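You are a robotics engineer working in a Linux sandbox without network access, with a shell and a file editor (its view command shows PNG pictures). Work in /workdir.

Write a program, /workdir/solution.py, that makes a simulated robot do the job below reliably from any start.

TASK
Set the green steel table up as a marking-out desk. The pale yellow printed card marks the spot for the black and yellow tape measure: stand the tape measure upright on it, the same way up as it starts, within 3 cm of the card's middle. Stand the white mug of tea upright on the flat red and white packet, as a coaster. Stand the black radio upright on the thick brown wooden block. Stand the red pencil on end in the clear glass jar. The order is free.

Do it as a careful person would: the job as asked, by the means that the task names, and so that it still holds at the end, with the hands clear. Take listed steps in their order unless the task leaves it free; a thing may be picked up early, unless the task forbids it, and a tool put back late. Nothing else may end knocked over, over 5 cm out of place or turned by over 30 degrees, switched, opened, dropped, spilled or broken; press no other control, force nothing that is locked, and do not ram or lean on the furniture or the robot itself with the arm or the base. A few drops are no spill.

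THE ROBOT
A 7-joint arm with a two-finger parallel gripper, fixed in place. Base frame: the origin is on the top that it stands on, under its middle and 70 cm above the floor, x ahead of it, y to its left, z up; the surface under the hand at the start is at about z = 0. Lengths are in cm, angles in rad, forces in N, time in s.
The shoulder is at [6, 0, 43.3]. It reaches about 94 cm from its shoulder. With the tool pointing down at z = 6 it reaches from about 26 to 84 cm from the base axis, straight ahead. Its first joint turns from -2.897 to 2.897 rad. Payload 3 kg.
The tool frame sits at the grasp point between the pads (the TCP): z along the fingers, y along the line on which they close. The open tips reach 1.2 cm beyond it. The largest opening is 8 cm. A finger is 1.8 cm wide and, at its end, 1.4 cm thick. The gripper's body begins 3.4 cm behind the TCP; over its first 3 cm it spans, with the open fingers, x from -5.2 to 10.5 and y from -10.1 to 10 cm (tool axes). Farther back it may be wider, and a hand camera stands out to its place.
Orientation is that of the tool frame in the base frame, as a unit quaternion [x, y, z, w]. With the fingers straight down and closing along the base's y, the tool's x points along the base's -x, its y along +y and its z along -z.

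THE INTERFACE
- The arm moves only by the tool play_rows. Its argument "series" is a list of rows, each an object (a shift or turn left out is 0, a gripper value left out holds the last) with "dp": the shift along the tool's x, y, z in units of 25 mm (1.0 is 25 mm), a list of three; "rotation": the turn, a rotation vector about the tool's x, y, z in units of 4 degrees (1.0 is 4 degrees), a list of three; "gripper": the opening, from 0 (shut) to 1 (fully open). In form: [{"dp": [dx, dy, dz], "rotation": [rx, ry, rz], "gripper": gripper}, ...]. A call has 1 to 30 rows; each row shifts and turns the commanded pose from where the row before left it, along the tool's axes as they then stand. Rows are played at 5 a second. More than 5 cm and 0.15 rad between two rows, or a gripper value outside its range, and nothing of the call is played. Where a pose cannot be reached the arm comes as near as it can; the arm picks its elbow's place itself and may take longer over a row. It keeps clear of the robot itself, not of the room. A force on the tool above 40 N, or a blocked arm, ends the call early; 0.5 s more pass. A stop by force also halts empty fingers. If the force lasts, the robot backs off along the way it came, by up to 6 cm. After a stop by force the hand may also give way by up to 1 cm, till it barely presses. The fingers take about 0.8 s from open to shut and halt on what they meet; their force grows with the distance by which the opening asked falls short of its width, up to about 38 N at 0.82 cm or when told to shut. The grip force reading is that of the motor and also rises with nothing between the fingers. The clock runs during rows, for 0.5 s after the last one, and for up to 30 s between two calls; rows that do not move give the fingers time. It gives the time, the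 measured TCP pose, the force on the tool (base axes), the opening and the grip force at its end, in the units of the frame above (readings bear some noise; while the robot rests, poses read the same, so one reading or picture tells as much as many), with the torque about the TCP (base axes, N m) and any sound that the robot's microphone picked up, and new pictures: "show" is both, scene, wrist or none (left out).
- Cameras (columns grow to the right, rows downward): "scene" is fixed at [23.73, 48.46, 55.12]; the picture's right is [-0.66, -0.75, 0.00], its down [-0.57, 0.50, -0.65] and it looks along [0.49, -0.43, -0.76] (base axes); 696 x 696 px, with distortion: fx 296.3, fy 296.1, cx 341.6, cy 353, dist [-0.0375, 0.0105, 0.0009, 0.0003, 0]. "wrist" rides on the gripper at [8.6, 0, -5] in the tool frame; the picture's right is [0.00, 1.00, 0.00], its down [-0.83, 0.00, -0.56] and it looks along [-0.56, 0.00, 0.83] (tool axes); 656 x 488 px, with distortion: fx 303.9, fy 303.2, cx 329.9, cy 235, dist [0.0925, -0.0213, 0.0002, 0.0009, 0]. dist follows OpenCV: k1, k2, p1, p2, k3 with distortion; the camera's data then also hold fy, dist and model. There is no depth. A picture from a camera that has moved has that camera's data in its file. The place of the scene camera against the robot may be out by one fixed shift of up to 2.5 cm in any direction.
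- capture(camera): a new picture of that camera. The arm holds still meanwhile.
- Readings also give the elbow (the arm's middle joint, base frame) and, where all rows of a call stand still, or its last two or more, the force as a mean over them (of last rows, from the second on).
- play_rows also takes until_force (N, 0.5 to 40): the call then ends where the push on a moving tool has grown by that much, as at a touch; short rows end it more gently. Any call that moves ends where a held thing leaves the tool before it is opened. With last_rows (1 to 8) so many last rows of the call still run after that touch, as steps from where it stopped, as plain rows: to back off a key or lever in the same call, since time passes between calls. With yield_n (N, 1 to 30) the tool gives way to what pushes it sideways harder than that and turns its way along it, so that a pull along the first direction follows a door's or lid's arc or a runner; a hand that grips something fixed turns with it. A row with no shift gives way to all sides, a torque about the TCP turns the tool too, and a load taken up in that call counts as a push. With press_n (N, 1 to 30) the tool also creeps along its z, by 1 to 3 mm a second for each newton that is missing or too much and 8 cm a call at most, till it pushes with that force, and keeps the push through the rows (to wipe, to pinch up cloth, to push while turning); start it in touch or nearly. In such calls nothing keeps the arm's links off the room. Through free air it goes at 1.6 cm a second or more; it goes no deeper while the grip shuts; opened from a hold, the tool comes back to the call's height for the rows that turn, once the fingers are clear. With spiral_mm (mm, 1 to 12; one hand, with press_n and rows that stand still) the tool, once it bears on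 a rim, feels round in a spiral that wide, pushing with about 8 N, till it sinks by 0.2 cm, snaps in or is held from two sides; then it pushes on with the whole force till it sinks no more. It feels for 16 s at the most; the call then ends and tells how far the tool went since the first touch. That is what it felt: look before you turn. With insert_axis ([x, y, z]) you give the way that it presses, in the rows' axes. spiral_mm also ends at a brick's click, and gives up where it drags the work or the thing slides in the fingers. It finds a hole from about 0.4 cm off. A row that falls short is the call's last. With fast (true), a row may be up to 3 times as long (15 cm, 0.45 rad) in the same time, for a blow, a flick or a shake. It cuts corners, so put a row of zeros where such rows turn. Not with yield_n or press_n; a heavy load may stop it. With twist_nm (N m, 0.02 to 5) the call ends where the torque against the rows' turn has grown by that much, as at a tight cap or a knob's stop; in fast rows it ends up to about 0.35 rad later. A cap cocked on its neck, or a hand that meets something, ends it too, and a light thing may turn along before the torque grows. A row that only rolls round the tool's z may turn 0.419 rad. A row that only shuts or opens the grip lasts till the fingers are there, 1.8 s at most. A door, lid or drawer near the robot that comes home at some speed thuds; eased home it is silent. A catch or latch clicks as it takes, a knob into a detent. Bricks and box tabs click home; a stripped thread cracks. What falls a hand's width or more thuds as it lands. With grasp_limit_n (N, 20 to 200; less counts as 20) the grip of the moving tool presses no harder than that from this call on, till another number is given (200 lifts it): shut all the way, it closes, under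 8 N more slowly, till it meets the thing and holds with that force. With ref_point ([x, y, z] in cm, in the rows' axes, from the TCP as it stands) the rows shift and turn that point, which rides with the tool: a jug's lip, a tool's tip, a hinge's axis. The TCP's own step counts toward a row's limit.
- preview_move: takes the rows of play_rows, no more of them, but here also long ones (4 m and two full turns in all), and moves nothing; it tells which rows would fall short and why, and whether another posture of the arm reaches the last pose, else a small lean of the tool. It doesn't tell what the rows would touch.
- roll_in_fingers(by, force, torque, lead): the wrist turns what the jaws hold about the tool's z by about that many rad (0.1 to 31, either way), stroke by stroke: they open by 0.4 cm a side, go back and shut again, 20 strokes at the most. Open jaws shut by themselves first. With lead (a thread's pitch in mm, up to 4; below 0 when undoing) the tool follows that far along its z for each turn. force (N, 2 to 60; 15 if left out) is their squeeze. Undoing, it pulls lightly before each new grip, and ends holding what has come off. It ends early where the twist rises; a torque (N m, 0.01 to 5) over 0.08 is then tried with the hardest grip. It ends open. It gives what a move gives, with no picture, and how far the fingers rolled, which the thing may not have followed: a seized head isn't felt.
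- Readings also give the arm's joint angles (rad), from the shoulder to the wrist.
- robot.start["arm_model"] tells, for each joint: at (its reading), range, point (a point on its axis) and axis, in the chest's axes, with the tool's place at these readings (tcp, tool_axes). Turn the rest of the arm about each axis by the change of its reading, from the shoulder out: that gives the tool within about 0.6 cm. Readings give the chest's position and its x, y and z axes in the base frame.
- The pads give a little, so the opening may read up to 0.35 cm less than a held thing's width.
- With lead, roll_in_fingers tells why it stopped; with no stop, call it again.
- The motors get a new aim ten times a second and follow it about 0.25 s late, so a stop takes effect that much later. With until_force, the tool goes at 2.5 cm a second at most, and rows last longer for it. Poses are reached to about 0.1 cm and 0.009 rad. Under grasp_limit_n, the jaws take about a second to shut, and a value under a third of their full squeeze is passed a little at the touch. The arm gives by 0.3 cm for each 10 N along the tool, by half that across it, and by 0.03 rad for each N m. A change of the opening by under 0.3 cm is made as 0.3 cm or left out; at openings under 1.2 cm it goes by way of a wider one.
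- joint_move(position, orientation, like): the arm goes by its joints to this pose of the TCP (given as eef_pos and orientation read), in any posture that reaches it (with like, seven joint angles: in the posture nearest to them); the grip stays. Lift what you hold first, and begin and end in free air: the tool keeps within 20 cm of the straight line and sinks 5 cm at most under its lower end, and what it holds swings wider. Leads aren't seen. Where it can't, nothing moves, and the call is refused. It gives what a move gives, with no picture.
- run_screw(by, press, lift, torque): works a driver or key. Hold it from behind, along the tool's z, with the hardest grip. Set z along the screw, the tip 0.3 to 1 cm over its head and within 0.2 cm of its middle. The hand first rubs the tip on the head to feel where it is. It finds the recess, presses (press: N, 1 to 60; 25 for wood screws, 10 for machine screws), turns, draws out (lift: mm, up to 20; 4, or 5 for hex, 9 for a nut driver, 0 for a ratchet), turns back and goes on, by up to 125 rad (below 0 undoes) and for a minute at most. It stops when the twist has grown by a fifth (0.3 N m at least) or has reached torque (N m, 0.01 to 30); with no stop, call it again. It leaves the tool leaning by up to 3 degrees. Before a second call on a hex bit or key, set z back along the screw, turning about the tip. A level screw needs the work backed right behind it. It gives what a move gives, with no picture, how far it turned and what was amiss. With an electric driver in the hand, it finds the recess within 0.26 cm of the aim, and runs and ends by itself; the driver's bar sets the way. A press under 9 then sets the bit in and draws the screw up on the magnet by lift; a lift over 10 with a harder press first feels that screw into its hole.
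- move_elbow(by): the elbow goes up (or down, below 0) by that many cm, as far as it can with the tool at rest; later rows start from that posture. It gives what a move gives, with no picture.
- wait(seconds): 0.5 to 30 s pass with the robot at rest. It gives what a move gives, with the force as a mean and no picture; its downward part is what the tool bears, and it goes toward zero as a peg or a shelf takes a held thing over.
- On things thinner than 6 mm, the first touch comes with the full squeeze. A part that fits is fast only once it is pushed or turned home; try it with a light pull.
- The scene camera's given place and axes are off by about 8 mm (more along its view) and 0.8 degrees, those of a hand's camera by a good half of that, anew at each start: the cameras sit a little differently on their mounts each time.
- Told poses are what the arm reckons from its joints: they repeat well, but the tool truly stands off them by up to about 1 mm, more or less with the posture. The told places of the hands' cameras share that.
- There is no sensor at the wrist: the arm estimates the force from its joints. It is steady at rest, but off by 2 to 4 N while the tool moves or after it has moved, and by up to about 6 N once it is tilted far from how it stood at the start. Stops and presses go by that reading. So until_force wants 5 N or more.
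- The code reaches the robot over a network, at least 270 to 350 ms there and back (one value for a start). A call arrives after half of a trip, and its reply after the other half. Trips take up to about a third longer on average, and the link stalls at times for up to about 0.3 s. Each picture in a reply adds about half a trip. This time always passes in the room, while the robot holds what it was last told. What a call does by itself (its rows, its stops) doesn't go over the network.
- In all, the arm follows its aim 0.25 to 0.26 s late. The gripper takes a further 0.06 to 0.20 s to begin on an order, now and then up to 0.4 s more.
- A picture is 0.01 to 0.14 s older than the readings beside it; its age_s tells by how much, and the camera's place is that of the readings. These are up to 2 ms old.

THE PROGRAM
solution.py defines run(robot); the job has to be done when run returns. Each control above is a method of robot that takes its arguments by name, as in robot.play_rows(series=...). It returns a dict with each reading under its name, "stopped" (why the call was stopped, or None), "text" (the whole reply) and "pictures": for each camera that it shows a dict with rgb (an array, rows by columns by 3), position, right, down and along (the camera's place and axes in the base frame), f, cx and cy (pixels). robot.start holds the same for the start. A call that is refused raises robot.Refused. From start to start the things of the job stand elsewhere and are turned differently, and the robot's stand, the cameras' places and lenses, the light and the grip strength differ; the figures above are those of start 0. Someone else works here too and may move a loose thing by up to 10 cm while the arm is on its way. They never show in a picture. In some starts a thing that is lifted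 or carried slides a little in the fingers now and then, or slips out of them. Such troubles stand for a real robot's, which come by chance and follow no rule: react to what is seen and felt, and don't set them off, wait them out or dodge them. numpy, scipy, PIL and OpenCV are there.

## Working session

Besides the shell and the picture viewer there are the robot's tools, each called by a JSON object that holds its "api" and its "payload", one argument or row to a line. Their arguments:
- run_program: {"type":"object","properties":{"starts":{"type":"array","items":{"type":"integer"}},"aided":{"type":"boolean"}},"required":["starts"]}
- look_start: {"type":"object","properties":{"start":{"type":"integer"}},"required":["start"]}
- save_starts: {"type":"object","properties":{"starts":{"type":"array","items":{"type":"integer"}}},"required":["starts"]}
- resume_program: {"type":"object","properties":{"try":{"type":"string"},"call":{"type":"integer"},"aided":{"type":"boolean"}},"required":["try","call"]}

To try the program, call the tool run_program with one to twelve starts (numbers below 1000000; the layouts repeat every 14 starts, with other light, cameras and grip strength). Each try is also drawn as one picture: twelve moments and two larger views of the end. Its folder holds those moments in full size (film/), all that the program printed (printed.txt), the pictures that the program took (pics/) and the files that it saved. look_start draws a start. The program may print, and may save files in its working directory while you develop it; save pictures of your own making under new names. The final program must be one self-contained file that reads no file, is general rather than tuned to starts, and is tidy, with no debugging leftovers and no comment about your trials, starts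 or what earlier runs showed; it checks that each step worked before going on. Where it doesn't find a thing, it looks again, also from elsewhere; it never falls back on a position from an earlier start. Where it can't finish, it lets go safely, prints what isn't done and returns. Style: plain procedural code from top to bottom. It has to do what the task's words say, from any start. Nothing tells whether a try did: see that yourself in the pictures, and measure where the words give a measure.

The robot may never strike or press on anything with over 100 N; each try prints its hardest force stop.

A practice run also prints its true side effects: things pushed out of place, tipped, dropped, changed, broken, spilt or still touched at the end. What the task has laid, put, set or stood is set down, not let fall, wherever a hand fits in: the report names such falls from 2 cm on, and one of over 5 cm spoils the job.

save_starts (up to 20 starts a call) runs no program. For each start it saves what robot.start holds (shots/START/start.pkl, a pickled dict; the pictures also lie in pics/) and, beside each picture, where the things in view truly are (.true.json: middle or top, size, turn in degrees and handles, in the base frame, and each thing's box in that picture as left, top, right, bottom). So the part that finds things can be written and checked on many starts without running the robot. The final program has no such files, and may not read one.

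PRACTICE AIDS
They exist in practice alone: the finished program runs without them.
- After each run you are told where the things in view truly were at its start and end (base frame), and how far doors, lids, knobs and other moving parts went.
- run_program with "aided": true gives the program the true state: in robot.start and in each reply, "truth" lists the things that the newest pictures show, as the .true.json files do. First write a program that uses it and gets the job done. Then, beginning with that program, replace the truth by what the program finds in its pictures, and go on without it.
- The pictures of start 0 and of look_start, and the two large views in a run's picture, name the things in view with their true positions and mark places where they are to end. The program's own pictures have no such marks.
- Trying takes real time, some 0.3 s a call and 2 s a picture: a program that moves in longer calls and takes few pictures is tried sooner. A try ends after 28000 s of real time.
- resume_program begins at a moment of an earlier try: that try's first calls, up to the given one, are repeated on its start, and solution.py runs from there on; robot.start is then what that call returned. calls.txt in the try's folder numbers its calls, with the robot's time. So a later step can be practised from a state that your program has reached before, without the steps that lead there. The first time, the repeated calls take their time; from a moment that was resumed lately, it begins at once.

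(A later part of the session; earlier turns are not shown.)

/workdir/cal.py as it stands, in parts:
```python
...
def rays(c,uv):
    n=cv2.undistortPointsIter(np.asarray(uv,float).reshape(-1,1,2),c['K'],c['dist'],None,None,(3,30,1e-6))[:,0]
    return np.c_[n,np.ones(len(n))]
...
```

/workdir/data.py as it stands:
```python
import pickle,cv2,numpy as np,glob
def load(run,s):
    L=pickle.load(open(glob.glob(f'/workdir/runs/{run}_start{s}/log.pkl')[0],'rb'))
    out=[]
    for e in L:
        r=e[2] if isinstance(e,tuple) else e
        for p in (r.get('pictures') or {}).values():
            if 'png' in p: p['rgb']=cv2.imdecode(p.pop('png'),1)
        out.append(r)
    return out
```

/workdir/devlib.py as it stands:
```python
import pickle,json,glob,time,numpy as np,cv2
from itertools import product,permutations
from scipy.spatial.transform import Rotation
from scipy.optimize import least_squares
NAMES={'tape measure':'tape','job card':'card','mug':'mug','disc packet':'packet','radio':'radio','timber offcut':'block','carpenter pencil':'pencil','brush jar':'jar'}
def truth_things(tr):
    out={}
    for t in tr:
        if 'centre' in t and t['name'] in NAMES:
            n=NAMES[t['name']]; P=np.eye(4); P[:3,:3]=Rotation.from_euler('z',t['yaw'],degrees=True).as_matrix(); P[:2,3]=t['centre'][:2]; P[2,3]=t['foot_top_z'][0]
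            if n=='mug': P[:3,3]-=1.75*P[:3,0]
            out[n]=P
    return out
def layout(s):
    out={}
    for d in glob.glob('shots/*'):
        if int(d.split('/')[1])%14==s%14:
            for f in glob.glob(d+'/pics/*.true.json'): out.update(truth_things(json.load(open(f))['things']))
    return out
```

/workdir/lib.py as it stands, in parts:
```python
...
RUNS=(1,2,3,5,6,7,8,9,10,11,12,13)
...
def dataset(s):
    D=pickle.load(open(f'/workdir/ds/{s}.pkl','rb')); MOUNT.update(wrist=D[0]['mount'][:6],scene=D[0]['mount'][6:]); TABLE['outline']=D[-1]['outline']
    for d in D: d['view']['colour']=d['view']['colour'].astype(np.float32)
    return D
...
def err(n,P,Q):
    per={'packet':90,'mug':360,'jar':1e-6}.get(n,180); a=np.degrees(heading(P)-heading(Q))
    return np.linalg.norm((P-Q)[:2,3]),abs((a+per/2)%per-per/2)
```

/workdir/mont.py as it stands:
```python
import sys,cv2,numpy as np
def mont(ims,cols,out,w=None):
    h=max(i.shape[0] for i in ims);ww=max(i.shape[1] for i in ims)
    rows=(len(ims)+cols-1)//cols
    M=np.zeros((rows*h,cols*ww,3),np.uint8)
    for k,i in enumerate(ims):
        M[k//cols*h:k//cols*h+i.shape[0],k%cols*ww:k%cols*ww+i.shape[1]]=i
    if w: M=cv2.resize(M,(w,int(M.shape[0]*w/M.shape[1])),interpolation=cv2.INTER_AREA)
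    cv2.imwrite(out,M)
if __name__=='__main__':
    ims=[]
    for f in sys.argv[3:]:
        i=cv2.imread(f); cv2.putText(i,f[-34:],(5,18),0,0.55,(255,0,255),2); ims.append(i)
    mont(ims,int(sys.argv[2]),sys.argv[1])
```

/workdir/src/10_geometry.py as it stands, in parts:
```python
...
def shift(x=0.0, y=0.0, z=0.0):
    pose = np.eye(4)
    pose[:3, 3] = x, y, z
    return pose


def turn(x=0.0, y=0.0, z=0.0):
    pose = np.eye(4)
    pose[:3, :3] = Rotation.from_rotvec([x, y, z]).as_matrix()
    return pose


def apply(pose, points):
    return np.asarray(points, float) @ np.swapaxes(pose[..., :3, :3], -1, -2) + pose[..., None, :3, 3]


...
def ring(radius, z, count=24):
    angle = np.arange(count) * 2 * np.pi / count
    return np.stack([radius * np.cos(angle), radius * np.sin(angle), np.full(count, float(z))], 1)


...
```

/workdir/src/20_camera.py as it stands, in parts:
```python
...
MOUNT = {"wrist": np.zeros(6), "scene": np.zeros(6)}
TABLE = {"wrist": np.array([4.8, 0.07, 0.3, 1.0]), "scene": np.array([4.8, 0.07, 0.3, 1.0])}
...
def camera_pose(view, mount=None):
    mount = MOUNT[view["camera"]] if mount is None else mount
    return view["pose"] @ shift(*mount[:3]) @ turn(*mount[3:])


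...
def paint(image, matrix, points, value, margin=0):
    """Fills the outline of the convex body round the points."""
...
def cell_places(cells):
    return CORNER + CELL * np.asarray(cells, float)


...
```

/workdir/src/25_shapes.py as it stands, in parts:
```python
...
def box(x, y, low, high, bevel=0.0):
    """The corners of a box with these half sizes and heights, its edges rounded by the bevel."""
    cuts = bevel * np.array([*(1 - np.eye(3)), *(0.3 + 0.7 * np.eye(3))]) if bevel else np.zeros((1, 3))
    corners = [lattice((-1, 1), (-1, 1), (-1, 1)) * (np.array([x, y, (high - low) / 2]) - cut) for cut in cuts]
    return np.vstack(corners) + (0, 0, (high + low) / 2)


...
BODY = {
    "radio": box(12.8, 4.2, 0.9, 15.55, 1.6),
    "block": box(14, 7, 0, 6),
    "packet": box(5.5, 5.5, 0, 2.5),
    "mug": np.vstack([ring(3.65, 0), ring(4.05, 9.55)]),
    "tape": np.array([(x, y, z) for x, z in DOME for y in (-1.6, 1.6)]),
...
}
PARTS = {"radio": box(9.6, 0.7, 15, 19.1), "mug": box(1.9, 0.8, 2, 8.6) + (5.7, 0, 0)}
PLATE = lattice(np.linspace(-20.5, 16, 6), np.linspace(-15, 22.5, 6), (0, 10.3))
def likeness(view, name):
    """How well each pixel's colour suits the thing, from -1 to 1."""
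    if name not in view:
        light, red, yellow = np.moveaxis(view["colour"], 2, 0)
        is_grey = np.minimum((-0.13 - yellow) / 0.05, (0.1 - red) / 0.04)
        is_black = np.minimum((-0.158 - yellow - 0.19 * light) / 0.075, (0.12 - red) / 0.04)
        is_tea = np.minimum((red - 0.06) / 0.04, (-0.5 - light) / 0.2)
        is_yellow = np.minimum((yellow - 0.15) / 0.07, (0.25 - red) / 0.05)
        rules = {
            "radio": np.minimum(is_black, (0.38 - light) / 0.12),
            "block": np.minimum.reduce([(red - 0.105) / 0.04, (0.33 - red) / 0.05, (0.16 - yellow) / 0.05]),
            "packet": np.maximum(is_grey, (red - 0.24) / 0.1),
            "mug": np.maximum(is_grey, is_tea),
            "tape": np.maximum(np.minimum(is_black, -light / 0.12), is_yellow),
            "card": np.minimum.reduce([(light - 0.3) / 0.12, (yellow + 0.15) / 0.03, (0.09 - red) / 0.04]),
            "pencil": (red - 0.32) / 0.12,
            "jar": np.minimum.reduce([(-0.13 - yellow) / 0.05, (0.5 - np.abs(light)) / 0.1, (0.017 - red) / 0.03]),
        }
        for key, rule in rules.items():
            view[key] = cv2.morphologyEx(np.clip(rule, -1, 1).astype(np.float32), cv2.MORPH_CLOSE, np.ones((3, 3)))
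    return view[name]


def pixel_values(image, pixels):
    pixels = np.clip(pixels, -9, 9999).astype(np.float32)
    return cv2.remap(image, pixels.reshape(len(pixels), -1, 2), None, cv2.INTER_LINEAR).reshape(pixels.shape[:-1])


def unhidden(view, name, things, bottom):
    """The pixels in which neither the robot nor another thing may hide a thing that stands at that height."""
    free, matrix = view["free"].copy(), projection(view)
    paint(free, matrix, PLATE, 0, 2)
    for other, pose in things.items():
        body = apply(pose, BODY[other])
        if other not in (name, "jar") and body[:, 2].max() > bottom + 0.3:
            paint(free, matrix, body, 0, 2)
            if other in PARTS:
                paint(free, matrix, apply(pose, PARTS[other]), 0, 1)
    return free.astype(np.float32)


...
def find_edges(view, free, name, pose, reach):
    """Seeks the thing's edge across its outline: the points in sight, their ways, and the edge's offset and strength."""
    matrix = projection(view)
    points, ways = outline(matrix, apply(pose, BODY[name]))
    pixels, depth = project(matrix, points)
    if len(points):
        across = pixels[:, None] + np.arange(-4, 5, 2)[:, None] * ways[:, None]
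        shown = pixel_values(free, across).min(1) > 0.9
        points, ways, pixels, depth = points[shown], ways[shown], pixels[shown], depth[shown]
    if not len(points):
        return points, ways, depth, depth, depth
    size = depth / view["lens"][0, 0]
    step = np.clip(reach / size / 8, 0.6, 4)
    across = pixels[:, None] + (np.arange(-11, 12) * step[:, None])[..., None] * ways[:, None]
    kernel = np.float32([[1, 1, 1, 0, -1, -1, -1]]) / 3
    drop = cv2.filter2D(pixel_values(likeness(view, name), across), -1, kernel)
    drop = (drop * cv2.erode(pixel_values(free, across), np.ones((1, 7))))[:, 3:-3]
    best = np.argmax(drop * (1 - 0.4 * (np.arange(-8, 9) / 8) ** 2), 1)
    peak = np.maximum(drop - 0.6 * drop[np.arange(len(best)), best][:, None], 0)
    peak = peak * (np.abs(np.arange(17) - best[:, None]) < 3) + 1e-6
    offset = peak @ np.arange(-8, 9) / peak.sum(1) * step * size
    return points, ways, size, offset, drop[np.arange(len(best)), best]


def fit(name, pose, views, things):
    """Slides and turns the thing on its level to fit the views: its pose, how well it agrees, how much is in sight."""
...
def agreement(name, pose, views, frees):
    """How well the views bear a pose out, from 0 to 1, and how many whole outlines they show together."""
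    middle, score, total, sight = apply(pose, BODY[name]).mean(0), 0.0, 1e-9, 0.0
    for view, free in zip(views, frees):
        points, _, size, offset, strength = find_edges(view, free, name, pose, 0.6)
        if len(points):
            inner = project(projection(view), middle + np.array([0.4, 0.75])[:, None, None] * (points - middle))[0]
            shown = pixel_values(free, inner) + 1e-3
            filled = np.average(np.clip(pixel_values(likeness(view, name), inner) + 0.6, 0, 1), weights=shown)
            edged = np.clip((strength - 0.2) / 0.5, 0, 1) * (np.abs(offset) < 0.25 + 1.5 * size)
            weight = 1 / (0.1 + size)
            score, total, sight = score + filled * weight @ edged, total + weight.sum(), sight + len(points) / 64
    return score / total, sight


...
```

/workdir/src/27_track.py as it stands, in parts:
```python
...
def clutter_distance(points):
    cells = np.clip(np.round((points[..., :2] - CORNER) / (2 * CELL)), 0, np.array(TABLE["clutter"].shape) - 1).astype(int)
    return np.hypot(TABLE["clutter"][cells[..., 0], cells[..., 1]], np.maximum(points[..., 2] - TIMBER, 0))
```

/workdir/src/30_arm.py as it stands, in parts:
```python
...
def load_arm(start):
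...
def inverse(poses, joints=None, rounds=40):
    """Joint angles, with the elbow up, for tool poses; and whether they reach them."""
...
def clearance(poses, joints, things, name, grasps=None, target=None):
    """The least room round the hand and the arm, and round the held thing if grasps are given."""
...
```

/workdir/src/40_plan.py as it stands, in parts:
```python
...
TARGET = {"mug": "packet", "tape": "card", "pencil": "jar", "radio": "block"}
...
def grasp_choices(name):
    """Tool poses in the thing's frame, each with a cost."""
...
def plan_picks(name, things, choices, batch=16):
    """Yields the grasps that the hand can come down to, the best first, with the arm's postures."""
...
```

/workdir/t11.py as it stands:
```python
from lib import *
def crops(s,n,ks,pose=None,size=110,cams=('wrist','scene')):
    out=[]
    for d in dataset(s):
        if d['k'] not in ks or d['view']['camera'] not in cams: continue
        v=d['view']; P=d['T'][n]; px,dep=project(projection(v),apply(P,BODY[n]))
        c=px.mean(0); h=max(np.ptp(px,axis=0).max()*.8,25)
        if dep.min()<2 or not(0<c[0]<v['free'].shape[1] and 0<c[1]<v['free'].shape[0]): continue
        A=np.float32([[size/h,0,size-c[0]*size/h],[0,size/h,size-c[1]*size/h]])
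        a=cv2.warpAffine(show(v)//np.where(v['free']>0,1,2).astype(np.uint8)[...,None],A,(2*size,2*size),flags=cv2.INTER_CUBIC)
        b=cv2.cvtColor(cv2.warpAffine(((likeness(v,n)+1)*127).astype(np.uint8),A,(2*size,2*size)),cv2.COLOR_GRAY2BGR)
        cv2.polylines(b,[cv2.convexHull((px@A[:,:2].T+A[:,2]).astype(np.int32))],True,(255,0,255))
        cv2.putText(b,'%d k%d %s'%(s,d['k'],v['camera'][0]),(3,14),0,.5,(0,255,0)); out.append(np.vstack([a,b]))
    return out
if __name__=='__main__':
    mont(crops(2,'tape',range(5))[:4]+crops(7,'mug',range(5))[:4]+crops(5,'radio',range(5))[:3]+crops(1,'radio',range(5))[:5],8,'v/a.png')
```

```bash
cd /workdir && cut -c1-170 runs/006_start1/dev.txt | sed 's/ q \[.*\]//' 
```

```text
   #1 play_ 2  t1 [9.66, -40.15, 40.01] F [-0.9, -0.6, -1.0] gap 8.02
   #2 joint 0  t5 [19.0, -39.89, 47.97] F [-1.4, -1.3, -1.1] gap 8.02
   #3 play_ 1 both t6 [18.97, -39.9, 47.98] F [-1.4, -1.5, -1.0] gap 8.02
   #4 joint 0  t9 [34.12, -31.22, 48.02] F [-1.7, -0.8, -0.6] gap 8.02
   #5 play_ 1 wrist t10 [34.09, -31.24, 48.02] F [-1.7, -0.8, -0.5] gap 8.02
   #6 joint 0  t12 [44.41, -17.11, 48.0] F [-0.6, -0.4, 0.2] gap 8.02
   #7 play_ 1 wrist t13 [44.39, -17.13, 47.99] F [-0.8, -0.2, 0.1] gap 8.02
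   #8 joint 0  t16 [48.02, 0.09, 47.99] F [-1.7, -1.5, -1.0] gap 8.02
   #9 play_ 1 wrist t17 [47.99, 0.05, 48.04] F [-1.6, -1.1, 0.2] gap 8.02
   #10 joint 0  t20 [44.36, 17.1, 48.01] F [-0.7, -1.8, -0.5] gap 8.02
   #11 play_ 1 both t21 [44.36, 17.09, 48.01] F [-0.8, -1.6, -0.6] gap 8.02
MOUNT 9 [0.46, -0.69, 0.61, 0.4, -0.23, 0.01, -0.91, 1.84, -2.35, 0.13, 0.26, -0.5]
  LOCATE radio True (36.5 10.8 0.0 y115)
  LOCATE block True (62.8 -3.0 0.0 y81)
  LOCATE packet True (44.8 -27.4 0.0 y-3)
  LOCATE mug True (61.2 -59.4 0.0 y33)
  LOCATE tape True (32.0 -64.8 0.0 y177)
  LOCATE card True (51.3 -39.7 0.0 y2)
  LOCATE pencil True (25.8 -28.2 0.0 y-14)
  LOCATE jar True (35.1 -13.1 0.0 y0)
   #12 joint 0  t54 [34.26, -31.02, 39.98] F [0.2, -0.1, 0.2] gap 8.02
PLAN pencil->jar c2.6 g[4.7 0.  1.5] ax[-0.26  0.   -0.97] lift12 place(35.6 -14.1 10.6 y-60)
   #14 play_ 14  t58 [31.41, -29.63, 10.39] F [-0.6, -1.1, 1.3] gap 3.65
   #15 play_ 1 both t59 [31.4, -29.62, 10.41] F [-0.7, -1.2, 1.3] gap 3.65
  track pencil True q1.00 s1.00 (25.9 -28.2 0.0 y-14)
   #16 play_ 6  t62 [30.93, -29.48, 6.43] F [-0.4, -0.4, 0.8] gap 3.65
   #17 play_ 1 wrist t63 [30.92, -29.48, 6.44] F [-0.3, -0.5, 1.0] gap 3.65
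  track pencil True q1.00 s1.00 (25.8 -28.2 0.0 y-14)
   #18 play_ 6  t66 [30.35, -29.33, 2.27] F [0.1, 0.6, 0.9] gap 3.65
   #19 play_ 1 wrist t67 [30.36, -29.33, 2.28] F [0.2, 0.7, 1.0] gap 3.65
  track pencil True q1.00 s0.95 (25.9 -28.3 0.0 y-14)
   #20 play_ 10  t70 [30.41, -29.4, 1.46] F [0.0, 0.3, 0.6] gap 3.65 stopped in row 8: the force on the tool changed by as much 
   #21 play_ 2  t71 [30.33, -29.31, 1.62] F [-0.1, -1.2, 0.5] gap 3.65
   #22 play_ 3  t73 [30.34, -29.32, 1.61] F [0.0, -1.0, 0.4] gap 1.22
PICK pencil True
   #23 play_ 18  t77 [30.36, -29.33, 11.63] F [1.1, -1.1, -0.5] gap 1.22
   #24 play_ 18  t82 [30.28, -29.3, 21.63] F [-0.2, -0.8, -1.2] gap 1.22
   #25 play_ 20  t87 [32.67, -24.91, 21.61] F [-1.1, 0.1, 0.1] gap 1.22
   #26 play_ 20  t91 [34.27, -20.44, 21.56] F [-1.0, 1.0, -0.3] gap 1.22
   #27 play_ 1 both t92 [34.27, -20.43, 21.56] F [-0.9, 0.9, -0.3] gap 1.22
  LOCATE radio False 
  track radio False q0.20 s0.88 (36.5 10.8 0.0 y115)
  track jar True q0.76 s0.48 (35.0 -13.0 0.0 y0)
   #28 play_ 27  t100 [35.55, -14.02, 21.68] F [-0.1, 1.5, -0.5] gap 1.22
   #29 play_ 1 both t101 [35.55, -14.01, 21.67] F [0.1, 1.4, -0.5] gap 1.22
  track jar False q0.00 s0.00 (35.0 -13.0 0.0 y0)
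   #30 play_ 12  t106 [35.44, -13.86, 13.07] F [-1.4, 1.0, 1.1] gap 1.22
   #31 play_ 26  t110 [35.48, -13.86, 11.22] F [-0.6, 1.1, 0.5] gap 1.22 stopped in row 15: the force on the tool changed by as m
   #32 play_ 1 both t111 [35.48, -13.86, 11.25] F [-0.4, 1.7, 0.5] gap 1.22
  LOCATE radio False 
  track radio False q0.17 s0.98 (36.5 10.8 0.0 y115)
  track jar False q0.00 s0.00 (35.0 -13.0 0.0 y0)
CARRY pencil->jar True dz 0.69
   #33 play_ 3  t114 [35.43, -13.86, 11.21] F [-1.0, 0.0, 1.0] gap 3.61
   #34 play_ 7  t116 [36.7, -16.11, 14.55] F [-0.4, 1.6, -0.5] gap 3.61
   #35 play_ 17  t121 [41.12, -23.79, 39.99] F [0.3, 2.2, -1.4] gap 3.61
   #36 joint 0  t124 [42.95, -19.9, 39.97] F [-0.1, -1.3, 0.1] gap 3.61
   #37 play_ 1 both t125 [42.94, -19.91, 39.96] F [-0.2, -1.3, -0.1] gap 3.61
  LOCATE pencil True (35.1 -12.5 5.9 y-117)
  track pencil True q1.00 s0.95 (35.1 -12.5 5.9 y-117)
JOB pencil try 1 in_place True cpu 39
   #38 joint 0  t141 [50.68, -48.6, 40.01] F [-0.2, 1.0, -0.3] gap 3.61
PLAN mug->packet c0.3 g[-1.   3.6  7.2] ax[ 0.  0. -1.] lift5 place(41.6 -25.3 9.7 y-123)
   #40 play_ 13  t145 [58.37, -56.87, 16.23] F [-0.5, 0.6, -0.3] gap 3.23
   #41 play_ 1 both t146 [58.37, -56.86, 16.23] F [-0.5, 0.7, -0.3] gap 3.23
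  track mug True q0.98 s1.00 (61.1 -59.3 0.0 y33)
   #42 play_ 6  t150 [58.32, -56.82, 11.31] F [-0.6, -1.0, 0.9] gap 3.23
   #43 play_ 1 wrist t151 [58.33, -56.81, 11.4] F [-0.7, -1.0, 0.9] gap 3.23
  track mug True q0.99 s0.91 (61.2 -59.3 0.0 y33)
   #44 play_ 6  t154 [58.34, -56.84, 7.18] F [-0.8, -1.5, 1.2] gap 3.23
   #45 play_ 1 wrist t155 [58.34, -56.85, 7.2] F [-0.7, -1.5, 1.2] gap 3.23
  track mug True q1.00 s0.56 (61.2 -59.4 0.0 y33)
   #46 play_ 3  t157 [58.4, -56.88, 7.27] F [-0.3, 0.5, 2.9] gap 0.61
PICK mug True
   #47 play_ 10  t160 [58.38, -56.77, 12.51] F [-0.1, -0.2, -4.1] gap 0.61
   #48 play_ 26  t166 [41.59, -25.25, 12.51] F [-1.4, -1.7, -4.8] gap 0.61
   #49 play_ 1 both t167 [41.6, -25.26, 12.51] F [-1.4, -1.7, -4.8] gap 0.61
  LOCATE radio False 
  track radio False q0.40 s0.58 (36.5 10.8 0.0 y115)
  track packet True q1.00 s0.69 (44.7 -27.5 0.0 y-3)
   #50 play_ 4  t170 [41.52, -25.37, 12.2] F [-0.3, -0.6, -3.2] gap 0.61
   #51 play_ 26  t174 [41.57, -25.35, 9.82] F [-0.6, -0.1, -3.3] gap 0.61 stopped in row 20: the force on the tool changed by as 
   #52 play_ 1 both t175 [41.57, -25.35, 9.82] F [-0.6, -0.4, -3.4] gap 0.61
  LOCATE radio False 
  track radio False q0.39 s0.62 (36.5 10.8 0.0 y115)
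  track packet True q0.99 s0.69 (44.7 -27.5 0.0 y-3)
CARRY mug->packet True dz 0.12
   #53 play_ 3  t178 [41.57, -25.34, 9.82] F [-0.7, -0.3, -0.4] gap 3.19
   #54 play_ 7  t181 [41.58, -25.35, 13.98] F [0.3, -1.0, 0.8] gap 3.19
   #55 play_ 15  t185 [41.54, -25.42, 39.97] F [-1.6, -0.7, -1.3] gap 3.19
   #56 joint 0  t186 [44.51, -30.36, 40.04] F [-0.6, -0.3, 0.7] gap 3.19
   #57 play_ 1 both t187 [44.5, -30.33, 40.05] F [-0.7, 0.3, -0.2] gap 3.19
  track pencil False q1.00 s0.95 (35.1 -12.5 5.9 y-117)
  track mug True q0.55 s2.00 (44.4 -27.2 2.5 y-123)
JOB mug try 1 in_place True cpu 55
   #58 joint 0  t195 [30.52, -61.3, 40.0] F [-0.1, -0.4, 0.3] gap 3.19
PLAN tape->card c0.4 g[ 0.  -0.   4.5] ax[-0.  0. -1.] lift5 place(51.3 -39.7 4.6 y-88)
   #60 play_ 12  t198 [32.05, -64.8, 13.54] F [-0.3, -0.1, 1.6] gap 6.19
   #61 play_ 1 both t199 [32.05, -64.78, 13.54] F [-0.3, 0.0, 1.7] gap 6.19
  track pencil False q1.00 s0.95 (35.1 -12.5 5.9 y-117)
  track tape True q0.92 s1.00 (32.2 -64.9 0.0 y179)
   #62 play_ 6  t202 [32.17, -64.87, 8.67] F [-0.8, -1.1, 1.3] gap 6.19
   #63 play_ 1 wrist t204 [32.17, -64.88, 8.69] F [-0.5, -1.2, 1.0] gap 6.19
  track pencil False q1.00 s0.95 (35.1 -12.5 5.9 y-117)
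  track tape True q0.95 s1.00 (32.2 -64.9 0.0 y179)
   #64 play_ 6  t206 [32.17, -64.86, 4.46] F [-0.5, -0.4, 1.3] gap 6.19
   #65 play_ 1 wrist t208 [32.17, -64.86, 4.48] F [-0.3, -0.4, 1.5] gap 6.19
  track pencil False q1.00 s0.95 (35.1 -12.5 5.9 y-117)
  track tape True q0.95 s0.69 (32.2 -64.8 0.0 y179)
   #66 play_ 3  t210 [32.17, -64.88, 4.48] F [0.3, -1.5, 1.4] gap 3.19
PICK tape True
   #67 play_ 10  t212 [32.14, -64.91, 9.81] F [-1.4, -0.7, -2.2] gap 3.19
   #68 play_ 19  t217 [43.61, -53.08, 9.86] F [-0.6, -0.6, -1.4] gap 3.19
   #69 play_ 19  t222 [51.25, -39.74, 9.83] F [-1.5, 0.0, -1.8] gap 3.19
   #70 play_ 1 both t223 [51.25, -39.74, 9.82] F [-1.5, 0.1, -1.9] gap 3.19
  LOCATE mug False 
  track mug False q0.48 s0.64 (44.4 -27.2 2.5 y-123)
  track pencil False q1.00 s0.95 (35.1 -12.5 5.9 y-117)
  track card True q0.94 s0.81 (51.3 -39.7 0.0 y2)
   #71 play_ 6  t226 [51.25, -39.66, 7.07] F [0.3, -1.5, -0.9] gap 3.19
   #72 play_ 26  t231 [51.2, -39.74, 4.52] F [-0.5, 0.2, -1.7] gap 3.19 stopped in row 20: the force on the tool changed by as mu
   #73 play_ 1 both t232 [51.2, -39.75, 4.52] F [-0.6, 0.0, -1.8] gap 3.19
  track pencil False q1.00 s0.95 (35.1 -12.5 5.9 y-117)
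  track card True q0.64 s0.73 (51.3 -39.6 0.0 y2)
CARRY tape->card True dz -0.08
   #74 play_ 3  t234 [51.2, -39.74, 4.52] F [-0.9, 0.3, 0.9] gap 6.19
   #75 play_ 7  t237 [51.23, -39.73, 8.74] F [0.1, -0.7, -0.2] gap 6.19
   #76 play_ 17  t241 [51.19, -39.72, 40.06] F [-0.9, -0.9, -0.2] gap 6.19
   #77 joint 0  t244 [49.31, -41.94, 40.0] F [0.2, 0.2, 0.4] gap 6.19
   #78 play_ 1 both t244 [49.31, -41.94, 40.0] F [0.3, 0.1, 0.3] gap 6.19
  LOCATE card False 
  track pencil False q1.00 s0.95 (35.1 -12.5 5.9 y-117)
  track tape True q0.81 s2.00 (51.0 -39.6 0.1 y-89)
JOB tape try 1 in_place True cpu 61
   #79 joint 0  t251 [45.56, 14.05, 40.0] F [-0.9, -1.8, 0.0] gap 6.19
PLAN radio->block c1.6 g[ 0.  0. 17.] ax[ 0.  0. -1.] lift8 place(62.8 -3.0 23.0 y-99)
   #81 play_ 9  t254 [36.52, 10.85, 26.0] F [-0.4, -0.8, 1.1] gap 3.57
   #82 play_ 1 both t255 [36.51, 10.85, 26.01] F [-0.3, -0.7, 1.2] gap 3.57
  track pencil False q1.00 s0.95 (35.1 -12.5 5.9 y-117)
  track radio True q0.89 s1.61 (36.4 10.7 0.0 y115)
   #83 play_ 6  t258 [36.44, 10.78, 21.23] F [-1.1, 0.2, 2.5] gap 3.57
   #84 play_ 1 wrist t259 [36.42, 10.77, 21.21] F [-1.2, 0.2, 2.5] gap 3.57
  track pencil False q1.00 s0.95 (35.1 -12.5 5.9 y-117)
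  track radio True q0.84 s0.58 (36.3 10.8 0.0 y116)
   #85 play_ 6  t262 [36.35, 10.91, 17.02] F [-0.6, -0.2, 1.1] gap 3.57
   #86 play_ 1 wrist t263 [36.35, 10.9, 17.02] F [-0.6, -0.1, 1.1] gap 3.57
  track pencil False q1.00 s0.95 (35.1 -12.5 5.9 y-117)
  track radio True q0.86 s0.28 (36.5 10.9 0.0 y115)
   #87 play_ 3  t265 [36.35, 10.9, 17.02] F [-0.5, -0.1, 1.1] gap 0.0
PICK radio True
   #88 play_ 15  t269 [37.05, 11.14, 25.12] F [-1.0, -0.7, -10.9] gap 0.0
   #89 play_ 23  t275 [62.74, -3.04, 25.15] F [-1.1, 0.7, -10.6] gap 0.0
   #90 play_ 1 both t276 [62.81, -3.04, 25.12] F [-1.2, -0.7, -10.9] gap 0.0
  LOCATE card False 
  track pencil False q1.00 s0.95 (35.1 -12.5 5.9 y-117)
  track block True q1.00 s0.64 (62.9 -2.9 0.0 y81)
   #91 play_ 2  t278 [62.9, -2.9, 25.15] F [-0.9, -0.3, -11.8] gap 0.0
   #92 play_ 26  t283 [62.99, -2.9, 22.81] F [0.9, -1.2, 0.9] gap 0.0 stopped in row 21: the force on the tool changed by as much 
   #93 play_ 1 wrist t284 [62.98, -2.9, 22.81] F [0.8, -1.1, 0.9] gap 0.0
   #94 play_ 1 both t285 [62.98, -2.9, 22.81] F [0.8, -1.0, 0.9] gap 0.0
  LOCATE card False 
  track pencil False q1.00 s0.95 (35.1 -12.5 5.9 y-117)
  track block True q1.00 s0.62 (62.9 -3.0 0.0 y81)
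CARRY radio->block True dz -0.19
   #95 play_ 3  t287 [62.89, -2.85, 22.82] F [-0.9, -0.4, 0.8] gap 1.9
   #96 play_ 2  t289 [62.91, -2.87, 22.92] F [0.3, 0.0, 0.2] gap 1.9
   #97 play_ 3  t290 [62.92, -2.86, 23.03] F [-0.4, -0.7, 1.1] gap 3.61
   #98 play_ 7  t293 [62.95, -2.88, 27.2] F [-1.5, 0.1, 0.0] gap 3.61
   #99 play_ 9  t296 [62.86, -2.94, 40.0] F [-1.0, -1.3, 1.2] gap 3.61
   #100 joint 0  t297 [62.59, -6.04, 40.01] F [-0.5, 0.1, 0.3] gap 3.61
   #101 play_ 1 both t298 [62.58, -6.03, 40.0] F [-0.3, 0.2, 0.2] gap 3.61
  LOCATE card False 
  track pencil False q1.00 s0.95 (35.1 -12.5 5.9 y-117)
  track radio True q0.94 s2.00 (63.5 -3.3 6.0 y81)
JOB radio try 1 in_place True cpu 65
   #102 joint 0  t301 [50.61, -42.58, 40.0] F [-1.7, 0.1, 0.3] gap 3.61
   #103 play_ 1 both t302 [50.62, -42.57, 40.0] F [-1.6, 0.0, 0.4] gap 3.61
  track pencil False q1.00 s0.95 (35.1 -12.5 5.9 y-117)
  track card True q0.59 s1.38 (51.3 -39.7 0.0 y2)
   #104 joint 0  t305 [42.83, -20.14, 40.0] F [-1.2, -1.7, 1.2] gap 3.61
   #105 play_ 1 both t306 [42.81, -20.13, 40.0] F [-0.7, -1.1, 1.6] gap 3.61
  LOCATE pencil True (35.4 -12.5 5.8 y-90)
  track pencil True q1.00 s0.95 (35.4 -12.5 5.8 y-90)
```

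```bash
cd /workdir && grep -v '^   #' runs/006_start2/dev.txt | cut -c1-170 | head -120
```

```text
MOUNT 11 [0.0, 0.42, -0.67, -0.17, 0.16, -0.31, 1.68, 0.7, -0.7, -0.26, -0.39, -0.16]
  LOCATE radio True (25.3 28.0 0.0 y123)
  LOCATE block True (48.1 60.3 0.0 y96)
  LOCATE packet True (80.0 30.6 0.0 y60)
  LOCATE mug True (88.1 4.0 0.0 y-138)
  LOCATE tape True (90.6 -3.7 0.0 y38)
  LOCATE card True (74.1 11.6 0.0 y171)
  LOCATE pencil True (62.8 34.3 0.0 y88)
  LOCATE jar True (64.8 46.0 0.0 y0)
PLAN mug->packet c0.9 g[ 1.  -3.6  7.6] ax[-0.17 -0.04 -0.98] lift5 place(76.4 31.6 10.1 y-105)
  track mug True q0.90 s1.64 (88.0 4.0 0.0 y-138)
  track mug True q0.93 s0.91 (87.9 4.0 0.0 y-138)
  track mug True q0.82 s0.80 (88.0 4.0 0.0 y-138)
PICK mug True
  track packet True q0.99 s1.08 (79.8 30.6 0.0 y60)
  track packet True q1.00 s0.89 (79.8 30.7 0.0 y60)
CARRY mug->packet True dz 0.12
  track mug True q0.63 s2.00 (79.5 30.6 2.5 y-120)
JOB mug try 1 in_place True cpu 33
PLAN NONE of 0
PLAN NONE of 0
JOB tape try 1 in_place False cpu 41
PLAN NONE of 0
PLAN NONE of 0
JOB tape try 2 in_place False cpu 49
PLAN NONE of 0
PLAN NONE of 0
JOB tape try 3 in_place False cpu 57
PLAN pencil->jar c3.8 g[-4.7  0.   1.5] ax[ 0.26 -0.   -0.97] lift12 place(63.8 46.6 10.6 y-30)
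  track pencil True q1.00 s2.00 (62.7 34.4 0.0 y88)
  track pencil True q1.00 s1.00 (62.7 34.4 0.0 y88)
  LOCATE jar False 
  track pencil True q0.91 s1.00 (62.7 34.5 0.0 y88)
PICK pencil True
  track jar False q1.00 s0.14 (64.8 46.0 0.0 y0)
CARRY pencil->jar False dz 11.05
CARRY pencil->None True dz 0.02
  LOCATE mug False 
  track mug False q0.17 s1.48 (79.5 30.6 2.5 y-120)
  track pencil True q1.00 s2.00 (62.7 34.5 0.0 y88)
JOB pencil try 1 in_place False cpu 68
PLAN pencil->jar c3.8 g[-4.7  0.   1.5] ax[ 0.26 -0.   -0.97] lift12 place(63.8 46.6 10.6 y-30)
  track pencil True q1.00 s2.00 (62.6 34.6 0.0 y88)
  track pencil True q1.00 s1.00 (62.6 34.6 0.0 y89)
  LOCATE jar False 
  track pencil True q0.92 s1.00 (62.6 34.6 0.0 y88)
PICK pencil True
  track jar False q1.00 s0.14 (64.8 46.0 0.0 y0)
CARRY pencil->jar False dz 11.07
CARRY pencil->None True dz 0.02
  LOCATE mug False 
  track mug False q0.17 s1.48 (79.5 30.6 2.5 y-120)
  track pencil True q1.00 s2.00 (62.6 34.7 0.0 y89)
JOB pencil try 2 in_place False cpu 78
PLAN pencil->jar c3.8 g[-4.7  0.   1.5] ax[ 0.26 -0.   -0.97] lift12 place(63.8 46.6 10.6 y-30)
  track pencil True q1.00 s2.00 (62.6 34.7 0.0 y89)
  track pencil True q1.00 s1.00 (62.6 34.8 0.0 y89)
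  LOCATE jar False 
  track pencil True q0.95 s1.00 (62.6 34.8 0.0 y89)
PICK pencil True
  track jar False q1.00 s0.14 (64.8 46.0 0.0 y0)
  track jar False q1.00 s0.09 (64.8 46.0 0.0 y0)
CARRY pencil->jar True dz -0.12
  LOCATE pencil True (65.2 46.0 5.9 y0)
  track pencil True q0.95 s1.00 (65.2 46.0 5.9 y0)
JOB pencil try 3 in_place True cpu 88
PLAN radio->block c1.3 g[ 0.  0. 17.] ax[ 0.  0. -1.] lift8 place(48.1 60.3 23.0 y-84)
  track radio True q0.94 s1.39 (25.3 28.0 0.0 y123)
  track radio True q0.83 s0.55 (25.3 28.0 0.0 y123)
  track radio True q0.96 s0.36 (25.3 27.9 0.0 y122)
PICK radio True
  track block True q1.00 s1.30 (48.1 60.3 0.0 y96)
  track block True q1.00 s0.36 (48.2 60.3 0.0 y96)
  track block True q1.00 s0.31 (48.2 60.2 0.0 y96)
CARRY radio->block True dz -0.25
  track pencil False q0.95 s1.00 (65.2 46.0 5.9 y0)
  track radio True q0.93 s1.92 (48.0 60.3 6.0 y96)
JOB radio try 1 in_place True cpu 93
  track pencil False q0.95 s1.00 (65.2 46.0 5.9 y0)
  track card True q1.00 s2.00 (74.1 11.6 0.0 y171)
PLAN NONE of 0
PLAN NONE of 0
JOB tape try 4 in_place False cpu 94
PLAN NONE of 0
PLAN NONE of 0
JOB tape try 5 in_place False cpu 94
PLAN NONE of 0
PLAN NONE of 0
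JOB tape try 6 in_place False cpu 94
  track pencil False q0.95 s1.00 (65.2 46.0 5.9 y0)
  track jar True q0.66 s0.95 (64.7 46.8 0.0 y0)
  LOCATE pencil True (65.1 45.9 5.9 y90)
  track pencil True q0.95 s1.00 (65.1 45.9 5.9 y90)
```

```bash
cd /workdir && cat tplan.py && cat > u1.py <<'E'
from lib import *
L=load('006',2); load_arm(L[0])
M,T,TH=pickle.load(open('runs/006_start2/state.pkl','rb')); MOUNT.update(M); TABLE.update(T)
print({k:v[:3,3] for k,v in TH.items()})
for yaw in (38,45):
  for x in (90.4,90.6):
    th=dict(TH,tape=shift(x,-3.7)@turn(z=np.radians(yaw)))
    g,c=(np.array(a) for a in zip(*grasp_choices('tape')))
    j,ok=inverse(th['tape']@g); print(yaw,x,ok.sum(), clearance((th['tape']@g)[ok],j[ok],th,'tape') if ok.any() else None,[len(p) for p in plan_picks('tape',th,grasp_choices('tape'))])
print(clutter_distance(np.array([[90.,-3.7,0],[85,-3,0],[95,0,0]])))
im=(np.clip(TABLE['clutter'],0,10)*25).astype(np.uint8); cv2.imwrite('v/a.png',im[::-1,::-1])
print(np.argwhere(TABLE['clutter']==0).shape, [ (cell_places(2*np.argwhere(l==k).mean(0)),(l==k).sum()) for n,l in [cv2.connectedComponents((TABLE['clutter']==0).astype(np.uint8))] for k in range(1,n)])
E
python3 u1.py; python3 tplan.py 2 | tail -12
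```

```text
from lib import *
def setup(s):
    """truth layout with a clutter map and outline from a similar run"""
    if os.path.exists(f'ds/table{s}.pkl'):
        st,tb=pickle.load(open(f'ds/table{s}.pkl','rb')); load_arm(st); TABLE.update(tb)
    elif s in RUNS:
        L=load('004',s); reset(L[0]); R,V=survey_views(L); calibrate(V); THINGS.clear(); THINGS.update(dataset(s)[4]['T']); outline_table(V); map_clutter(V)
        st={k:v for k,v in L[0].items() if k!='pictures'}; pickle.dump((st,dict(TABLE)),open(f'ds/table{s}.pkl','wb'))
    else:
        st=pickle.load(open(f'shots/{s}/start.pkl','rb')); reset(st); V=[]
        for c in('wrist','scene'): V.append(read_view(c,st)); outline_table(V)
        THINGS.clear(); THINGS.update(layout(s)); map_clutter(V)
    T=layout(s)
    if s in RUNS: T=pickle.load(open(f'ds/T{s}.pkl','rb')) if os.path.exists(f'ds/T{s}.pkl') else dataset(s)[4]['T']; pickle.dump(T,open(f'ds/T{s}.pkl','wb'))
    return T
def desc(p):
    g=p['grasp']; return '%s c%.1f z%.1f ax%s lift%.0f'%(p['name'],p['cost'],g[2,3],g[:3,2].round(2),p['lift'])+(' x%.1f off%s'%(g[0,3],(p['goal']-T0['block'])[:2,3]) if p['name']=='radio' else '')
if __name__=='__main__':
  for s in map(int,sys.argv[1:]):
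    T=setup(s); T0=dict(T); t=time.time()
    todo=tuple(n for n in TARGET if TARGET[n] in T and n in T)
    c,order=plan_order(todo,T,{}); print(s,'%.0fs'%(time.time()-t),'cost %.1f'%c,end=': ')
    for n in order:
        P=plan_job(n,T)
        if not P:
            P=plan_detour(n,T); print('DETOUR',desc(P[0]) if P else 'NONE '+n,end=' ')
            if not P: continue
            print((P[0]['goal']-T[n])[:2,3],end=' '); T[n]=P[0]['goal']; P=plan_job(n,T)
        print(desc(P[0]),end=' | '); T[n]=P[0]['goal']
    print(flush=True)
{'radio': array([47.97, 60.32,  6.  ]), 'block': array([48.16, 60.24,  0.  ]), 'packet': array([79.75, 30.66,  0.  ]), 'mug': array([79.53, 30.63,  2.5 ]), 'tape': array([90.6 , -3.65,  0.  ]), 'card': array([74.12, 11.58,  0.  ]), 'pencil': array([65.07, 45.89,  5.89]), 'jar': array([64.67, 46.77,  0.  ])}
38 90.4 3 [-3.54 -1.82  0.05] []
38 90.6 3 [-3.54 -1.82  0.05] []
45 90.4 2 [-1.82  2.24] [1]
45 90.6 0 None []
[18.6 13.5 23.5]
(6943, 2) [(array([ -6.2 , -32.83]), np.int64(611)), (array([ 28.37, -19.68]), np.int64(2532)), (array([ 39.75, -30.88]), np.int64(2580)), (array([32.57,  7.76]), np.int64(1220))]
2 26s cost 11.0: mug c0.8 z7.2 ax[-0. -0. -1.] lift5 | tape c5.1 z4.0 ax[ 0.77 -0.   -0.64] lift5 | pencil c3.8 z1.5 ax[ 0.26 -0.   -0.97] lift12 | radio c1.3 z17.0 ax[ 0.  0. -1.] lift8 x0.0 off[0. 0.] | 
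```

```bash
cd /workdir && cat > u2.py <<'E'
from t11 import *
o=crops(2,'jar',[35],cams=('wrist',))+crops(3,'jar',[10,15])+crops(10,'jar',[7,33])+crops(10,'block',[5,30])+crops(11,'card',[14,16,19],cams=('wrist',))+crops(2,'card',[8])+crops(2,'mug',[20,37])+crops(1,'radio',[10])+crops(5,'block',[21])
print(len(o)); mont(o[:16],8,'v/a.png')
E
python3 u2.py
```

```text
13
```

View /workdir/v/a.png

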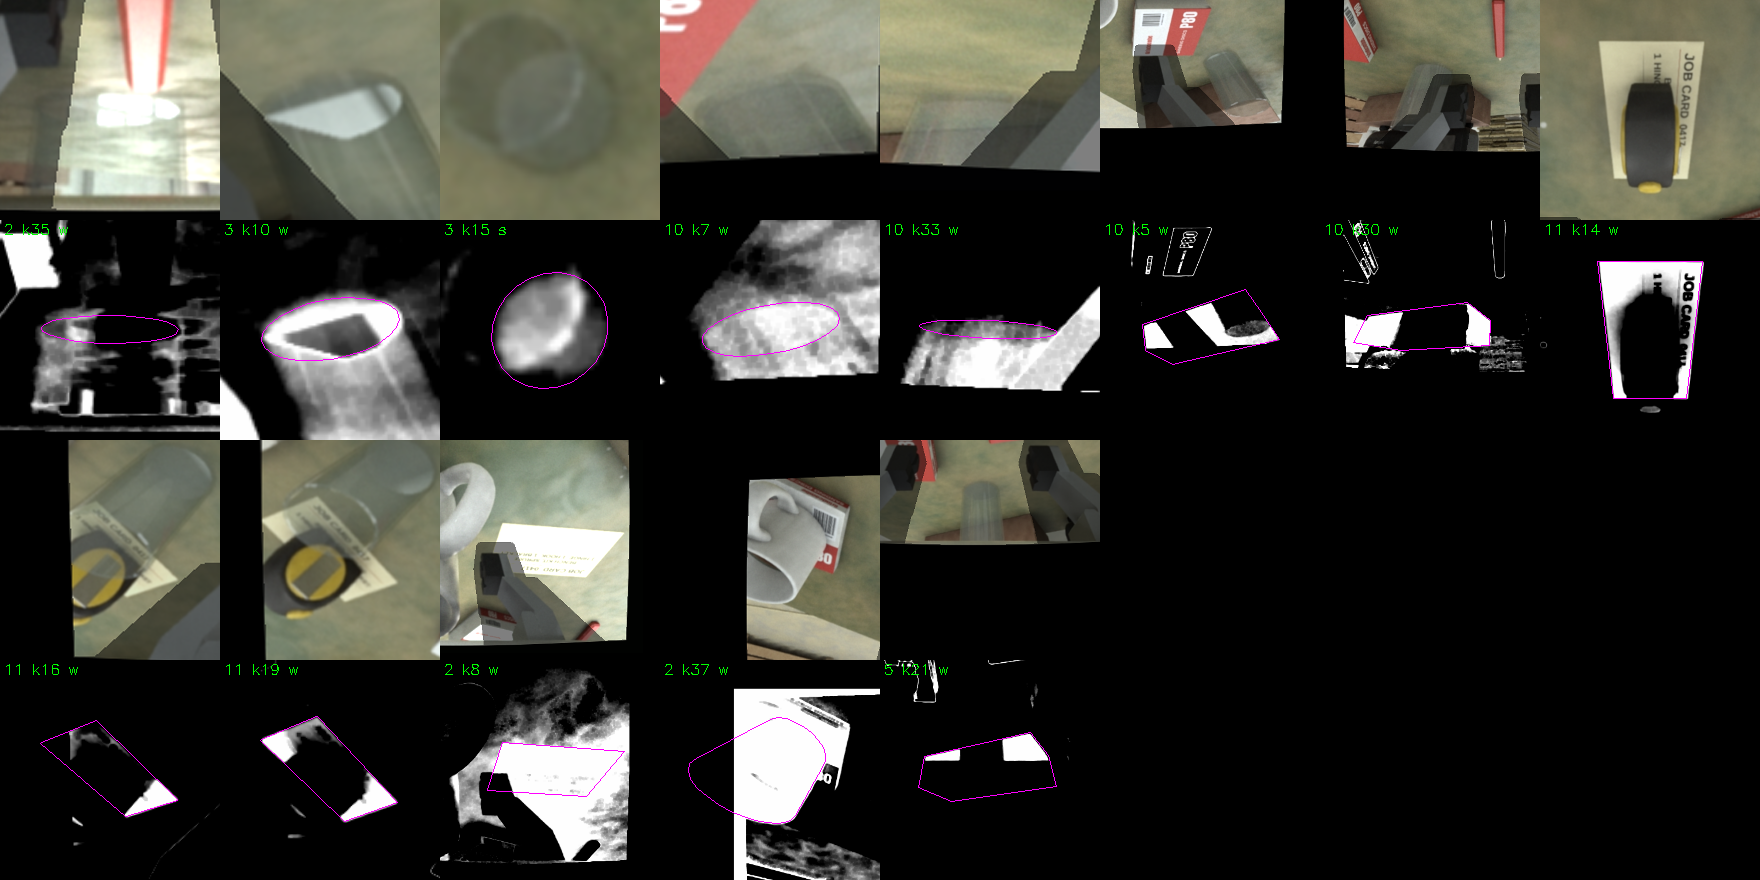

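```bash
cd /workdir && python3 - <<'E'
import re
p='src/25_shapes.py'; s=open(p).read()
s=s.replace('''PARTS = {"radio": box(9.6, 0.7, 15, 19.1), "mug": box(1.9, 0.8, 2, 8.6) + (5.7, 0, 0)}''',
'''PARTS = {"radio": box(9.6, 0.7, 15, 19.1), "mug": box(1.9, 0.8, 2, 8.6) + (5.7, 0, 0),
         "jar": np.vstack([ring(3.5, 0), ring(3.5, 9)])}''')
s=s.replace('''    for other, pose in things.items():
        body = apply(pose, BODY[other])
        if other not in (name, "jar") and body[:, 2].max() > bottom + 0.3:
            paint(free, matrix, body, 0, 2)
            if other in PARTS:
                paint(free, matrix, apply(pose, PARTS[other]), 0, 1)
''','''    for other, pose in things.items():
        if other != name and (name, other) != ("pencil", "jar"):
            for body in (apply(pose, shapes[other]) for shapes in (BODY, PARTS) if other in shapes):
                if body[:, 2].max() > bottom + 0.3:
                    paint(free, matrix, body, 0, 2)
''')
s=s.replace('''        shown = pixel_values(free, across).min(1) > 0.9
''','''        rays = camera_pose(view)[:3, 3] - points
        steep = rays[:, 2] / np.linalg.norm(rays, axis=1) > (0.45 if name in ("jar", "card") else 0.15)
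        shown = steep & (pixel_values(free, across).min(1) > 0.9)
''')
s=s.replace('''    middle, score, total, sight = apply(pose, BODY[name]).mean(0), 0.0, 1e-9, 0.0
''','''    middle, score, total, sight = apply(pose, BODY[name]).mean(0), np.zeros(2), 1e-9, 0.0
''')
s=s.replace('''            score, total, sight = score + filled * weight @ edged, total + weight.sum(), sight + len(points) / 64
    return score / total, sight''','''            score += filled * np.array([weight @ edged, weight.sum()])
            total, sight = total + weight.sum(), sight + len(points) / 64
    return score[0] / total, sight, score[1] / total''')
s=s.replace('''np.minimum.reduce([(light - 0.3) / 0.12, (yellow''','''np.minimum.reduce([(light - 0.22) / 0.2, (yellow''')
open(p,'w').write(s)
E
cat > u3.py <<'E'
# true poses vs displaced beliefs
from lib import *
rng=np.random.default_rng(0); R=[]
for s in RUNS:
    D=dataset(s)
    for k in sorted({d['k'] for d in D}):
        ds=[d for d in D if d['k']==k]; T=ds[0]['T']; V=[d['view'] for d in ds]
        if 'pencil' in ds[0]['bad']: continue
        held=[n for n in TARGET if ds[0]['gap']<3.3 and T[n][2,3]>.3 and np.linalg.norm(T[n][:2,3]-ds[0]['tool'][:2,3])<9]
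        for n in T:
            if n in held or n in ds[0]['bad']: continue
            for d in (0,rng.uniform(3,6),rng.uniform(6,10)):
                a=rng.uniform(0,6.3); B=shift(d*np.cos(a),d*np.sin(a))@T[n]@turn(z=rng.uniform(-.3,.3)*(d>0))
                P,q,sight,f=fit(n,B,V,T)
                loaded=any(TARGET[m]==n and np.linalg.norm(T[m][:2,3]-T[n][:2,3])<5 and m not in held for m in TARGET) or T[n][2,3]>.05
                if sight>.25: R.append((n,s,k,d,q,sight,f,err(n,P,T[n])[0],loaded))
pickle.dump(R,open('u3.pkl','wb'))
E
cat > u4.py <<'E'
import pickle,numpy as np
R=pickle.load(open('u3.pkl','rb'))
for n in ('pencil','tape','mug','radio','card','packet','block','jar'):
    t=[r for r in R if r[0]==n and r[3]==0]; w=[r for r in R if r[0]==n and r[3]>0 and r[7]>2]
    print(n,len(t),'TRUE:',' '.join('%d.%d%s(q%.2f s%.2f f%.2f e%.1f)'%(r[1],r[2],'L'*r[8],*r[4:8]) for r in t if r[4]<.55 or r[7]>.8))
    print('   WRONG',len(w),'q>.52:',' '.join('(q%.2f s%.2f f%.2f e%.0f)'%r[4:8] for r in w if r[4]>.52 and not r[8])[:900])
    print('   f quantiles of wrong with q<.52',np.percentile([r[6] for r in w if r[4]<.52],[50,75,90,97]).round(2))
E
time python3 u3.py; python3 u4.py
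```

```text
pencil 200 TRUE: 
   WRONG 367 q>.52: (q0.80 s0.84 f0.98 e3) (q0.62 s0.91 f0.90 e4) (q0.91 s0.39 f0.99 e3) (q0.68 s0.84 f0.91 e4) (q0.64 s1.00 f0.91 e2) (q0.64 s1.00 f0.91 e2) (q0.79 s0.55 f0.95 e3) (q0.57 s1.00 f0.87 e3) (q0.76 s0.64 f0.95 e5) (q0.84 s0.30 f1.00 e2) (q0.65 s1.00 f0.91 e2) (q0.69 s1.00 f0.93 e2) (q0.63 s1.00 f0.89 e2) (q0.71 s1.91 f0.92 e2) (q0.81 s0.89 f0.97 e2) (q0.71 s0.66 f0.89 e5) (q0.63 s1.00 f0.91 e2) (q0.88 s0.39 f1.00 e3) (q0.85 s0.84 f1.00 e2) (q0.93 s0.62 f1.00 e4) (q0.59 s1.94 f0.88 e3) (q0.61 s1.00 f0.89 e3) (q0.57 s2.00 f0.87 e3) (q0.93 s0.62 f1.00 e2) (q0.85 s0.80 f0.99 e3) (q0.98 s0.42 f0.98 e6) (q0.63 s1.00 f0.91 e3) (q0.58 s1.00 f0.88 e3) (q0.57 s2.00 f0.87 e3) (q0.56 s0.84 f0.86 e3) (q0.75 s0.31 f0.88 e8) (q0.64 s1.00 f0.91 e3) (q0.91 s0.53 f1.00 e4) (q0.57 s2.00 f0.86 e3) (q0.67 s1.00 f0.91 e2) (q0.90 s0.45 f1.00 e4) (q0.68 s1.41 f0.90 e4) (q0.77 s1.83 f0.96 e2) (q0.66 s0.80 f0.92 e4) (q0
   f quantiles of wrong with q<.52 [0.   0.07 0.56 0.73]
real	0m34.342s
user	0m32.511s
sys	0m1.770s
Traceback (most recent call last):
  File "/workdir/u4.py", line 5, in <module>
    print(n,len(t),'TRUE:',' '.join('%d.%d%s(q%.2f s%.2f f%.2f e%.1f)'%(r[1],r[2],'L'*r[8],*r[4:8]) for r in t if r[4]<.55 or r[7]>.8))
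                           ~~~~~~~~^^^^^^^^^^^^^^^^^^^^^^^^^^^^^^^^^^^^^^^^^^^^^^^^^^^^^^^^^^^^^^^^^^^^^^^^^^^^^^^^^^^^^^^^^^^^^^^^^^^
  File "/workdir/u4.py", line 5, in <genexpr>
    print(n,len(t),'TRUE:',' '.join('%d.%d%s(q%.2f s%.2f f%.2f e%.1f)'%(r[1],r[2],'L'*r[8],*r[4:8]) for r in t if r[4]<.55 or r[7]>.8))
                                                                                  ~~~^~~~~
TypeError: can't multiply sequence by non-int of type 'numpy.bool'
```

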